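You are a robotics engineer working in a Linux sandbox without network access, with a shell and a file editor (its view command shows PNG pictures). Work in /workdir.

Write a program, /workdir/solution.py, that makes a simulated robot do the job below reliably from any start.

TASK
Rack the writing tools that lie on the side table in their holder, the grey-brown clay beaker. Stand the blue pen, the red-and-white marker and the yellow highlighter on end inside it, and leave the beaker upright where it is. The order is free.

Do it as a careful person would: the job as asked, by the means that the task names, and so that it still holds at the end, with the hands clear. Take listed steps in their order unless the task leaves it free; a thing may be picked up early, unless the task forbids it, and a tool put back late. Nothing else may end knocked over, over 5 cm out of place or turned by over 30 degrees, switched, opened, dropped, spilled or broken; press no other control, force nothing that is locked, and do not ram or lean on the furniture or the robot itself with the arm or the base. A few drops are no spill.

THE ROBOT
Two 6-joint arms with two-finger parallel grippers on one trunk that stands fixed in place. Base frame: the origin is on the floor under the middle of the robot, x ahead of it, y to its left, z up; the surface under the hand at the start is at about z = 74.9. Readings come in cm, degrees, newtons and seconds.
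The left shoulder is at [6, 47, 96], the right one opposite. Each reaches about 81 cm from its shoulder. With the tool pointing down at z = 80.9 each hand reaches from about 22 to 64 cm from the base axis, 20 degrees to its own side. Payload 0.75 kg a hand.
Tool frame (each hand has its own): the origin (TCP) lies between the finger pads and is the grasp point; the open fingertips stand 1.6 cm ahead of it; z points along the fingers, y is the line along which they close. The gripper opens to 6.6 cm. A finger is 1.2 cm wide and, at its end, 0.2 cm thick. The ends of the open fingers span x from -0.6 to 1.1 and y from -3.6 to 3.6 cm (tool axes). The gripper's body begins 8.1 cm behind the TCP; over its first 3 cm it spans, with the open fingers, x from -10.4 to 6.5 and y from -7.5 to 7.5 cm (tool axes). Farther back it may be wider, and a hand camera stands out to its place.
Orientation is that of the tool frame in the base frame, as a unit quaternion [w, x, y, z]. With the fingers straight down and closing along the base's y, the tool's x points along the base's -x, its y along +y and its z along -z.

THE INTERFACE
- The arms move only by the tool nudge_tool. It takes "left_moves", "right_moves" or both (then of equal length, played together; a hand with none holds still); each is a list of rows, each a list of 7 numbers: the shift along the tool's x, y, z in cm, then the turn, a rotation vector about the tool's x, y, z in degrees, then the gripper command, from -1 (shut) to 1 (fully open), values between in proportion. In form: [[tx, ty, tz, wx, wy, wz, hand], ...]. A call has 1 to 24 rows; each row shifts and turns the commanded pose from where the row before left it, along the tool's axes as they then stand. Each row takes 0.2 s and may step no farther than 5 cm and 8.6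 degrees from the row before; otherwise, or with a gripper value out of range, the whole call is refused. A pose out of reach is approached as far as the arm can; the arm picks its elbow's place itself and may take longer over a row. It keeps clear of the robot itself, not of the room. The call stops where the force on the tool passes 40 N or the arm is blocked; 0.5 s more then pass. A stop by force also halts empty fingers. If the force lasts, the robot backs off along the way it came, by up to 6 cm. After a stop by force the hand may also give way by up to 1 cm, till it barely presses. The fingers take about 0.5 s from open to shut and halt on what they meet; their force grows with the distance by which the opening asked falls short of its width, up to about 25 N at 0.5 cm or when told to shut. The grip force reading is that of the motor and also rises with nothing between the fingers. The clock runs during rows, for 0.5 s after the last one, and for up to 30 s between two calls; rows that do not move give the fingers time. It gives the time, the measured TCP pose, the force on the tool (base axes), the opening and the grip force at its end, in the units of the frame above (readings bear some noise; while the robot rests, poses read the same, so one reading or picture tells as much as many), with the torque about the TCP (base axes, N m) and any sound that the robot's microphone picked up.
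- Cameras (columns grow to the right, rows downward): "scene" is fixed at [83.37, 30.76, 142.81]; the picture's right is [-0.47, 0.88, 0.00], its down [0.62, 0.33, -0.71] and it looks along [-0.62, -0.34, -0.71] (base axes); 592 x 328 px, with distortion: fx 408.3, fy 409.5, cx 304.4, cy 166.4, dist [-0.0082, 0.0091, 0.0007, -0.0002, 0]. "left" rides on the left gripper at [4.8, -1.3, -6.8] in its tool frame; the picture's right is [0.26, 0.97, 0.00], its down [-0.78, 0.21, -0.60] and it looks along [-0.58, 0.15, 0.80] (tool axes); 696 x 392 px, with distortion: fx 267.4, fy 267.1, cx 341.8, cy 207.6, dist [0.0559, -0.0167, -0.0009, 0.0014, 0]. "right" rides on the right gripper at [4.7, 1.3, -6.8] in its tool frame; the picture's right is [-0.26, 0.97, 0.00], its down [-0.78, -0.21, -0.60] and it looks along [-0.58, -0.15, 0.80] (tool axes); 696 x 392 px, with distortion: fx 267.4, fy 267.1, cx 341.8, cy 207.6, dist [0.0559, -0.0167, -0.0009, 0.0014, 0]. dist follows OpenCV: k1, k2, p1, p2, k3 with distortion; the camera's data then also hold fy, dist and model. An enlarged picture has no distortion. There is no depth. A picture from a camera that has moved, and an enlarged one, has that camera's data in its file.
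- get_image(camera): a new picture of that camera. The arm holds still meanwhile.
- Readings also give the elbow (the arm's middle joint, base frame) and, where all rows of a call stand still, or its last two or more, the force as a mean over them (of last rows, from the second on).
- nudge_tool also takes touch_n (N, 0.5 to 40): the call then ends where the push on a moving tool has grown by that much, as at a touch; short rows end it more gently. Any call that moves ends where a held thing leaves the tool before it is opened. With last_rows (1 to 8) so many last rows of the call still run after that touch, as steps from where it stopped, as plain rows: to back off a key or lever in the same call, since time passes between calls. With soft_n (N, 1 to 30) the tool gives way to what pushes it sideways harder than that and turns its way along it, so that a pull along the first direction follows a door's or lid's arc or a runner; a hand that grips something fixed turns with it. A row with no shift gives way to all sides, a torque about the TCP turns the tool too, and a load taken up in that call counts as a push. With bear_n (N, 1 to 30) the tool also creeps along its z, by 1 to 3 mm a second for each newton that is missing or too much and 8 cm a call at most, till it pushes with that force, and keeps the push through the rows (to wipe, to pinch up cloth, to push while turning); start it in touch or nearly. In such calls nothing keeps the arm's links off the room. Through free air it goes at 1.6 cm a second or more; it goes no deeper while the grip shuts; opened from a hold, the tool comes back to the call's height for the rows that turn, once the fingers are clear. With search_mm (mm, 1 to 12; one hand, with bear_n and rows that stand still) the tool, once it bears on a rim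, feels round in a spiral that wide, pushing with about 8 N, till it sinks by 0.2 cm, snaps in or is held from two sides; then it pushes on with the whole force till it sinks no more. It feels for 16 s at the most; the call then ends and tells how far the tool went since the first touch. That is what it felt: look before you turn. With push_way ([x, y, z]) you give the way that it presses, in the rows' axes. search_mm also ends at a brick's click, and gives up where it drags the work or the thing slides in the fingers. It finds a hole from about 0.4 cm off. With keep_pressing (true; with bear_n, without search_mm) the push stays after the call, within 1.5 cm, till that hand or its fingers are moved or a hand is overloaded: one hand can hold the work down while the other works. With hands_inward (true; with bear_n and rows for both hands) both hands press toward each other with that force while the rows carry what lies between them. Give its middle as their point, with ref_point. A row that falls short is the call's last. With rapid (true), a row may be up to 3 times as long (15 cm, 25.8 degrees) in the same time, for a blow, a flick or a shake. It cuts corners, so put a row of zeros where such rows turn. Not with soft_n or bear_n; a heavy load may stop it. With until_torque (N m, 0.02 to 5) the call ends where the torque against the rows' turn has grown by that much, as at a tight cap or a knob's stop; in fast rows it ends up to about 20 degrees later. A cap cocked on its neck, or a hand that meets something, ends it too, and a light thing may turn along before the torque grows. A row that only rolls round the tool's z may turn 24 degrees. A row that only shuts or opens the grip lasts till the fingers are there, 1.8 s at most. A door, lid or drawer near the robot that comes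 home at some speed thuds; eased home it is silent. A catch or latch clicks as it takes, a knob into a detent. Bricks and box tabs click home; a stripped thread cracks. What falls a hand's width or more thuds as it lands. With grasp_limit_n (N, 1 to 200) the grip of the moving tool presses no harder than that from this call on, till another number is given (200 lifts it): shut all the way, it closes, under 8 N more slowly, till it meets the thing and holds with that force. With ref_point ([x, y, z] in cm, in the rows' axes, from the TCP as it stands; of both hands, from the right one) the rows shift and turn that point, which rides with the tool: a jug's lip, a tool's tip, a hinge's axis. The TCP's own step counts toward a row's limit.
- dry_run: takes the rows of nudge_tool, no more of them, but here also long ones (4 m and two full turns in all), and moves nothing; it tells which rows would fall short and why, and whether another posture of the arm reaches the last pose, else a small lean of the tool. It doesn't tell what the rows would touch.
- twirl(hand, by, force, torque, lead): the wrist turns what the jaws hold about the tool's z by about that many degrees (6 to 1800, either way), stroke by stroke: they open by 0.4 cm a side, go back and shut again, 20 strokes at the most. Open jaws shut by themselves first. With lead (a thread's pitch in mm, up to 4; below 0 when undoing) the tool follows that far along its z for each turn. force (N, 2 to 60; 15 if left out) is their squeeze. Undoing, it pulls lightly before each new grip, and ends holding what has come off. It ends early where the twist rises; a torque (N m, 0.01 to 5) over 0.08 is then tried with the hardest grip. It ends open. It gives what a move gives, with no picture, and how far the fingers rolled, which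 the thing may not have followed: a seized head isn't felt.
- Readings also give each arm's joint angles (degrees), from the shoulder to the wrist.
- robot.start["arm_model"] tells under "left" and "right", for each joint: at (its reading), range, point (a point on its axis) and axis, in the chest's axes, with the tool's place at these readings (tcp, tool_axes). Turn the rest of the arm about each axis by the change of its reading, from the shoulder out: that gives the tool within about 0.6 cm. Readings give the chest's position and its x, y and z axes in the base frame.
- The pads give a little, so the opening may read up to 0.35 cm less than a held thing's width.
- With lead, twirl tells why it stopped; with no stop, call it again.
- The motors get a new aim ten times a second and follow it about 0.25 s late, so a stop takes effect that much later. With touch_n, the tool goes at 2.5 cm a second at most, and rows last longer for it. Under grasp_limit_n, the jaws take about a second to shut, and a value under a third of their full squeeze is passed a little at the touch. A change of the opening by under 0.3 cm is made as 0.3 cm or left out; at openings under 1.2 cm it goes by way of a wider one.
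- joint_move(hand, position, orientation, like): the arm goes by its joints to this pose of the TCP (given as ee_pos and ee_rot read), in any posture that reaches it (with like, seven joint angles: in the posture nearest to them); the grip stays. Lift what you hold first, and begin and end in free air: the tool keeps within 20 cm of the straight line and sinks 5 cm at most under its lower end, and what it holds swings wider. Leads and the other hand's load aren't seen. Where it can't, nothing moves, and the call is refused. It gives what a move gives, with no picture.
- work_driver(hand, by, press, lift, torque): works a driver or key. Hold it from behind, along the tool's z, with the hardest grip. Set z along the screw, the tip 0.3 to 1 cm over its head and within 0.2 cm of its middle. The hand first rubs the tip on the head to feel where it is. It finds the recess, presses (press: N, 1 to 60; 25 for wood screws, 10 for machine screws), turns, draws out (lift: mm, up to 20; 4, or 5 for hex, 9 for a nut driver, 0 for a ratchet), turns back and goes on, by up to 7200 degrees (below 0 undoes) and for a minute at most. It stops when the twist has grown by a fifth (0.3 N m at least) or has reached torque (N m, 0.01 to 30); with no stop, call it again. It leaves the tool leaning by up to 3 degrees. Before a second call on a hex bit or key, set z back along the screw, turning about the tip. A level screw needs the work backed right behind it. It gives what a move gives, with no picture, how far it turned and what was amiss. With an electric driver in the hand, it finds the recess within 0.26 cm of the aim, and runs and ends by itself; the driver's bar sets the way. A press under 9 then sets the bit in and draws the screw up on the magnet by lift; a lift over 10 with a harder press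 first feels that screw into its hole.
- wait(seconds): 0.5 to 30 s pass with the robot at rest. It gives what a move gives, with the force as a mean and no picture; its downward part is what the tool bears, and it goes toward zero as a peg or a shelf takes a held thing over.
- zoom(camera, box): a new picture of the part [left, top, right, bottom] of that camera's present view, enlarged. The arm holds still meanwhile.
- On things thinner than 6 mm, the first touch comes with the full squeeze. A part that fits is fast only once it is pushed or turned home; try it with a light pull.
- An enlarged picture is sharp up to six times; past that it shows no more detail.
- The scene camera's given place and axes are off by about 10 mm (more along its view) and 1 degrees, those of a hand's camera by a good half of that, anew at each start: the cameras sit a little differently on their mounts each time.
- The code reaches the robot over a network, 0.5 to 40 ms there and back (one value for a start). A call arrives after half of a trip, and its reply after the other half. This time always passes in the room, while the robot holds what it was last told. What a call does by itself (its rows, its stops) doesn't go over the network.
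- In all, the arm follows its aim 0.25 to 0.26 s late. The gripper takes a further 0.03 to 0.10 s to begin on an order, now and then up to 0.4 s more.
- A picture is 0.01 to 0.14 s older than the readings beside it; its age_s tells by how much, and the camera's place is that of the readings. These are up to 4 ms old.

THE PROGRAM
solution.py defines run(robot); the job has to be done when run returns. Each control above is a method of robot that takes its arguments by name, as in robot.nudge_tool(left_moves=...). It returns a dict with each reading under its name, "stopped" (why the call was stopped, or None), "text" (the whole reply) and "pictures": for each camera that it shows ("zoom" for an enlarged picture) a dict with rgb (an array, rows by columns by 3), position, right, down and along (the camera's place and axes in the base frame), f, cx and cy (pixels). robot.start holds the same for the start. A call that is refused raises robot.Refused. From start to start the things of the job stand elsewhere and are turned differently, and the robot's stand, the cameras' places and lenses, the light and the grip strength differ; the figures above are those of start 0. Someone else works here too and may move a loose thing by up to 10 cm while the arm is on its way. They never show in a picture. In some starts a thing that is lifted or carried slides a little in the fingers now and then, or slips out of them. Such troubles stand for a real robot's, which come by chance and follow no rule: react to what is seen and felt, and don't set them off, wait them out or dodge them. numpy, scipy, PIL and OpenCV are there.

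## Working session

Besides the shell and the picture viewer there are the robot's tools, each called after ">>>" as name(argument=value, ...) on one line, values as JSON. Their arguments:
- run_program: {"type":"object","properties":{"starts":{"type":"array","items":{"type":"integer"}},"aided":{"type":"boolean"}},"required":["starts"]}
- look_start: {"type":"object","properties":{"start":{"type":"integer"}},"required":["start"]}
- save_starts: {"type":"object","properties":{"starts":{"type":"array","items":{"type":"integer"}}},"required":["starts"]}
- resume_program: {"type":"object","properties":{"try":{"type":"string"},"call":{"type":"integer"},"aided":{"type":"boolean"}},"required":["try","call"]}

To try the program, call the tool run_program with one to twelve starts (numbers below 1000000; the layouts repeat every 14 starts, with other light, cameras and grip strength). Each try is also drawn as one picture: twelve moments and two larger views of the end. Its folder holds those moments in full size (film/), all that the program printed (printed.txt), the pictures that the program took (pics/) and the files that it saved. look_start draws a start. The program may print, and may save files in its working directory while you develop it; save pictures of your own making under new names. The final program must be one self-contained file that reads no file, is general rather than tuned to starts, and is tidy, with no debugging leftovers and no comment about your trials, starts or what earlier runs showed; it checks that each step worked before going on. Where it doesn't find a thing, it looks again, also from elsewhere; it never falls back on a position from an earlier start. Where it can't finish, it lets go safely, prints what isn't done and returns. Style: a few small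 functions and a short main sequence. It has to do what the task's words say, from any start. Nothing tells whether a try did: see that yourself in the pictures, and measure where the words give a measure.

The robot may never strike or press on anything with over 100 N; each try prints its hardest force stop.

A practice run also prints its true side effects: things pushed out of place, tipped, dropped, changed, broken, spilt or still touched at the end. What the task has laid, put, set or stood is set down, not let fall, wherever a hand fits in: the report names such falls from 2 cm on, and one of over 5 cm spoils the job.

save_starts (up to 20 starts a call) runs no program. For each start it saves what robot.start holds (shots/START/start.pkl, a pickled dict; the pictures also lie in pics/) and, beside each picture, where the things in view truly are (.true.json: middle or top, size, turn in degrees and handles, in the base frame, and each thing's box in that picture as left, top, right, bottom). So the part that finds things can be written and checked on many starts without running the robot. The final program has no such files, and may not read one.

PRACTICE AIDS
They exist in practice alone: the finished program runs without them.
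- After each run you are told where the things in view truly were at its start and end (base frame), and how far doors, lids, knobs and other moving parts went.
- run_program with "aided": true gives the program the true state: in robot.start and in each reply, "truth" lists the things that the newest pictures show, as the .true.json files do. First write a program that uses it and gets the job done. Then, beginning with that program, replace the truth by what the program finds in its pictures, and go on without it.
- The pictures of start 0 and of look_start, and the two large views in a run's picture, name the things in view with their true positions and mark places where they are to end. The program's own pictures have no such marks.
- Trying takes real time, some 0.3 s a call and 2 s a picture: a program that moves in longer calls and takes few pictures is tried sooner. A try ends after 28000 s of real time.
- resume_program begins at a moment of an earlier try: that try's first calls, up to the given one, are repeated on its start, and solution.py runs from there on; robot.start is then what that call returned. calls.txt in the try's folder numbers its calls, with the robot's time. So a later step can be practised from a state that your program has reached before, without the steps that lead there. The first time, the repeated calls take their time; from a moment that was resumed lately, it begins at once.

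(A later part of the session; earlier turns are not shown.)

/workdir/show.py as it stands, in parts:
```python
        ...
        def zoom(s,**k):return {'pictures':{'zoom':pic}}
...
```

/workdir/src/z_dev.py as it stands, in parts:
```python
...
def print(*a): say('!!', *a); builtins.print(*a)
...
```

View /workdir/pics/b.png

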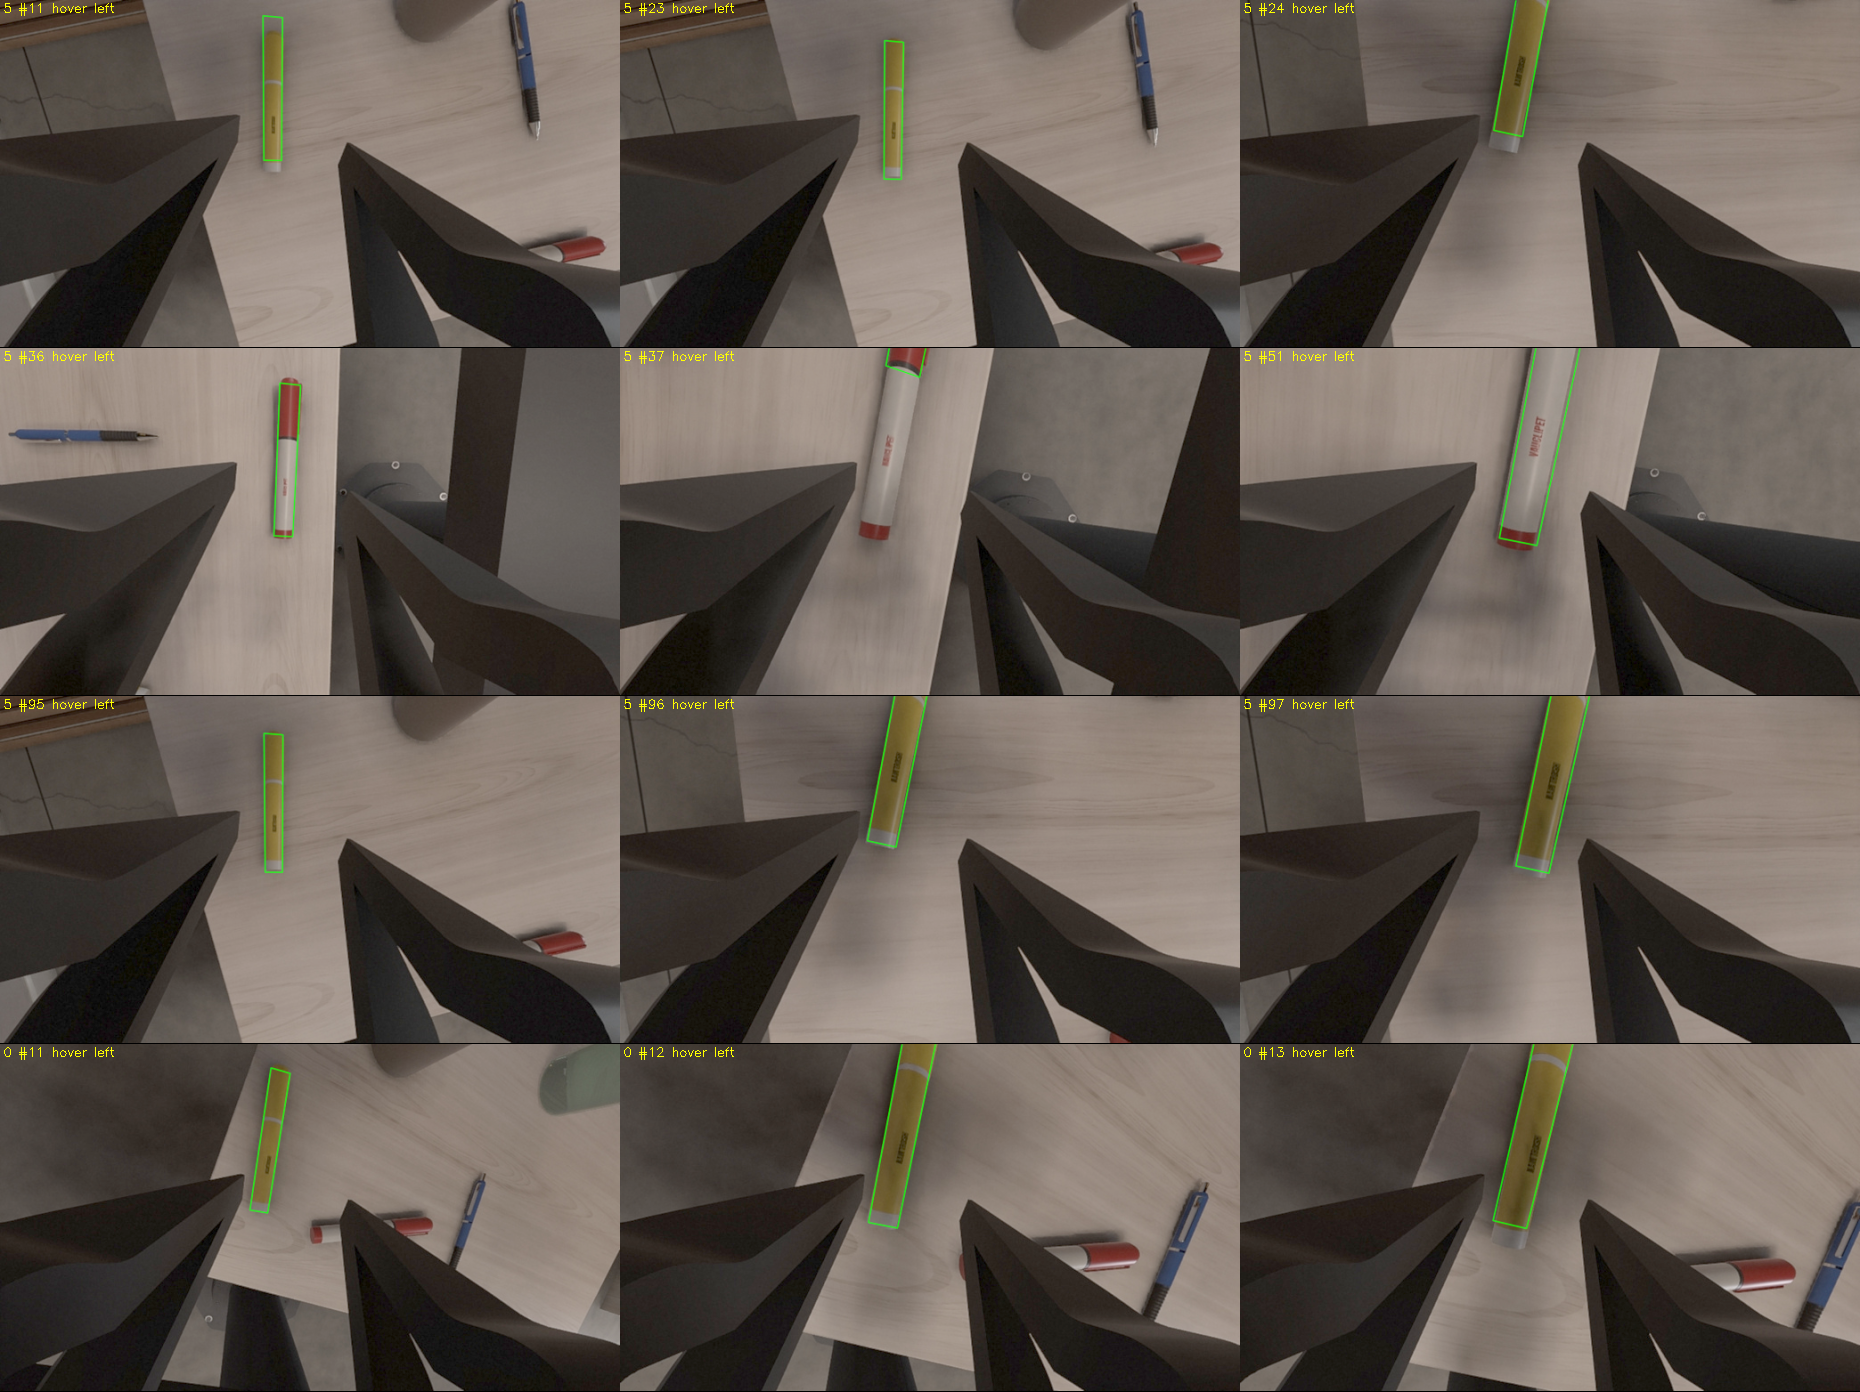

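View /workdir/pics/a.png

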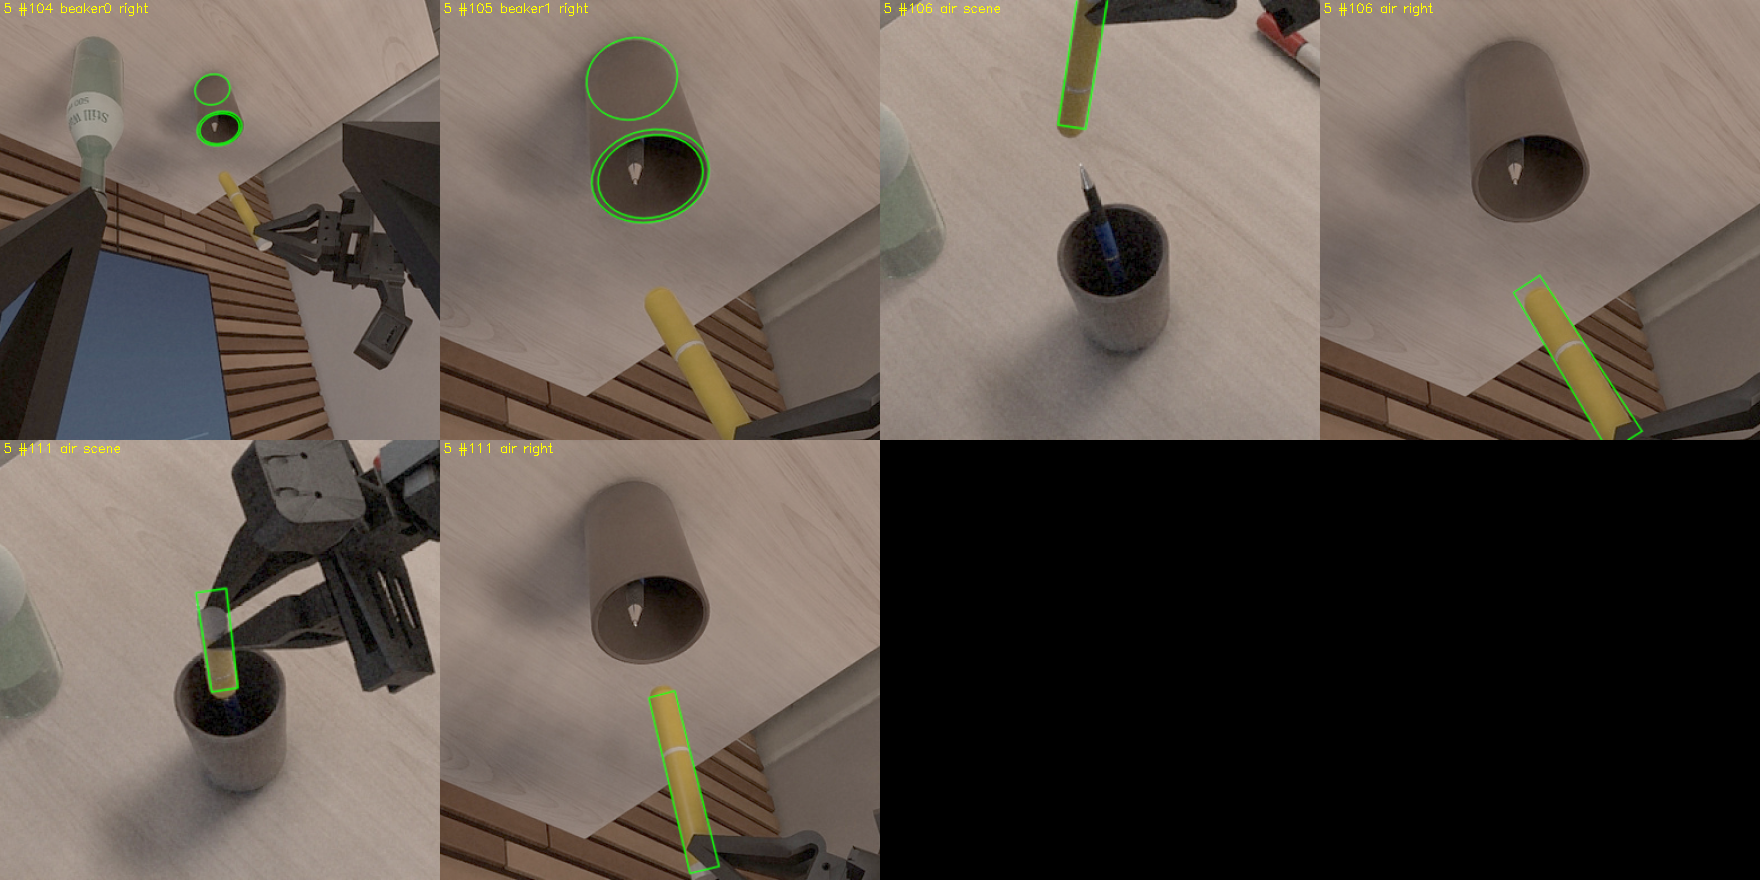

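```bash
cd /workdir && grep -n -E " (7[6-9]|8[0-6])\.[0-9]" runs/005_start0/calls.txt | cut -c1-170 | head -30; head -5 runs/005_start0/calls.txt | cut -c1-200; grep -n -E " (11[1-7])\.[0-9]" runs/005_start5/calls.txt | cut -c1-170 | head -30
```

```text
68:68 76.4 s nudge_tool
69:69 77.1 s nudge_tool
70:70 77.8 s nudge_tool
71:71 78.6 s nudge_tool
72:72 79.3 s nudge_tool
73:73 80.0 s nudge_tool
74:74 80.7 s nudge_tool
75:75 81.6 s nudge_tool
76:76 82.8 s nudge_tool
77:77 84.6 s nudge_tool
78:78 85.9 s nudge_tool
1 4.6 s nudge_tool
2 9.2 s nudge_tool
3 9.2 s zoom
4 9.3 s zoom
5 9.4 s zoom
94:94 111.0 s nudge_tool
95:95 111.8 s nudge_tool
96:96 112.5 s nudge_tool
97:97 113.2 s nudge_tool
98:98 114.3 s nudge_tool
99:99 116.2 s nudge_tool
100:100 117.5 s nudge_tool
```

```bash
cd /workdir && cp solution.py /tmp/sol_dev.py && cat > solution.py <<'EOF'
import numpy as np
from scipy.spatial.transform import Rotation
def run(robot):
    s=robot.start
    side='left' if s['left_width']<3 else 'right'
    def tr(r): return [(t['centre'],t['tilt'],t.get('turn'),t['foot_top_z']) for t in r.get('truth',[]) if 'marker' in t['name']]
    print(s[f'{side}_ee_pos'],s[f'{side}_width'],s[f'{side}_grasp_force'])
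    r=robot.get_image(camera=side);print(tr(r))
    p=s['pictures']['scene'] if 'scene' in s.get('pictures',{}) else robot.get_image(camera='scene')['pictures']['scene']
    d=np.array(s[f'{side}_ee_pos'])-p['position'];u=d@p['right']/(d@p['along'])*p['f']+p['cx'];v=d@p['down']/(d@p['along'])*p['f']+p['cy']
    box=[int(u-60),int(v-35),int(u+60),int(v+35)]
    robot.zoom(camera='scene',box=box)
    R=Rotation.from_quat(np.roll(s[f'{side}_ee_rot'],-1)).as_matrix()
    for i in range(6):
        r=robot.nudge_tool(**{f'{side}_moves':[[*(R[2]*1.2),0,0,0,-1]]})
        print(r[f'{side}_ee_pos'],r[f'{side}_width'],r[f'{side}_grasp_force'],r['stopped'])
        q=robot.get_image(camera=side);print(tr(q))
        robot.zoom(camera='scene',box=box)
EOF
```

```text
(no output)
```

>>> resume_program(try="005_start0", call=76, aided=true)

```text
start 0: the program ran to its end; ended at 88 s after 21 calls; force stops 0; side effects: none; picture: runs/006_start0/film.png
truly, at the start (base frame, cm): pen middle [40.5, -8.5, 75.4], turned -173.0 degrees; clay beaker middle [54.2, 8.2, 79.6], turned 111.0 degrees; marker pen middle [36.6, 3.2, 75.8], turned -66.0 degrees; highlighter middle [40.4, 16.3, 75.7], turned 11.0 degrees; lid middle [60.9, -13.2, 101.2], turned -20.0 degrees; glass water bottle middle [60.9, -13.2, 88.3], turned -20.0 degrees
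truly, at the end (base frame, cm): pen middle [40.5, -8.5, 75.4], turned -173.0 degrees; clay beaker middle [54.2, 8.2, 79.6], turned 111.0 degrees; marker pen middle [36.4, 2.8, 75.8], turned -64.0 degrees; highlighter middle [40.4, 16.3, 75.7], turned 11.0 degrees; glass water bottle middle [60.9, -13.2, 88.3], turned -20.0 degrees; lid middle [60.9, -13.2, 101.2], turned -20.0 degrees
[39.12, -0.5, 76.26] 1.92 24.6
[([37.1, 3.5, 75.8], 0, None, [74.8, 76.7])]
[38.8, -0.78, 76.26] 1.92 25.3 None
[([36.8, 3.2, 75.8], 0, None, [74.9, 76.7])]
[38.48, -0.93, 76.72] 1.9 25.4 None
[([36.4, 3.1, 76.2], 1, None, [75.3, 77.2])]
[38.39, -0.99, 77.71] 1.9 25.4 None
[([36.3, 3.0, 77.2], 2, None, [76.2, 78.2])]
[38.36, -1.01, 78.95] 2.03 0.0 None
[([36.4, 2.7, 76.4], 6, None, [74.8, 77.9])]
[38.32, -1.06, 79.33] 0.0 19.7 stopped in row 1 (right hand): the held thing left the tool; the commanded pose is now the measured one
[([36.4, 2.8, 75.8], 0, None, [74.9, 76.7])]
[38.21, -1.25, 79.27] 0.0 19.5 None
[([36.4, 2.8, 75.8], 0, None, [74.9, 76.7])]
```

>>> resume_program(try="005_start5", call=98, aided=true)

```text
start 5: the program ran to its end; ended at 120 s after 21 calls; force stops 0; side effects: none; picture: runs/007_start5/film.png
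truly, at the start (base frame, cm): pen middle [50.2, -14.1, 75.4], turned 180.0 degrees; clay beaker middle [57.7, -5.5, 79.6], turned 147.0 degrees; marker pen middle [31.2, -11.9, 75.8], turned -92.0 degrees; highlighter middle [52.1, 10.8, 75.7], turned -15.0 degrees; lid middle [65.2, -22.2, 101.2], turned -20.0 degrees; glass water bottle middle [65.2, -22.2, 88.3], turned -20.0 degrees
truly, at the end (base frame, cm): pen middle [50.2, -14.1, 75.4], turned 180.0 degrees; clay beaker middle [57.7, -5.5, 79.6], turned 147.0 degrees; marker pen middle [31.2, -10.4, 75.8], turned -91.0 degrees; highlighter middle [52.1, 10.8, 75.7], turned -15.0 degrees; lid middle [65.2, -22.2, 101.2], turned -20.0 degrees; glass water bottle middle [65.2, -22.2, 88.3], turned -20.0 degrees
[32.33, -5.61, 76.68] 1.55 27.1
[([31.0, -11.9, 75.8], 1, None, [74.8, 76.7])]
[32.29, -5.49, 76.68] 1.55 27.2 None
[([31.0, -11.8, 75.8], 2, None, [74.8, 76.7])]
[32.18, -5.25, 76.93] 1.55 27.1 None
[([30.9, -11.5, 76.0], 2, None, [75.0, 76.9])]
[32.2, -5.22, 78.17] 1.55 27.3 None
[([31.0, -11.5, 77.2], 2, None, [76.2, 78.2])]
[32.2, -5.17, 79.3] 1.55 27.1 None
[([31.0, -11.5, 78.3], 2, None, [77.3, 79.3])]
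[32.05, -5.04, 80.42] 0.0 19.7 stopped in row 1 (left hand): the held thing left the tool; the commanded pose is now the measured one
[([31.2, -10.4, 75.8], 18, None, [74.6, 77.0])]
[31.81, -4.7, 80.23] 0.0 19.8 None
[([31.2, -10.4, 75.8], 18, None, [74.6, 77.0])]
```

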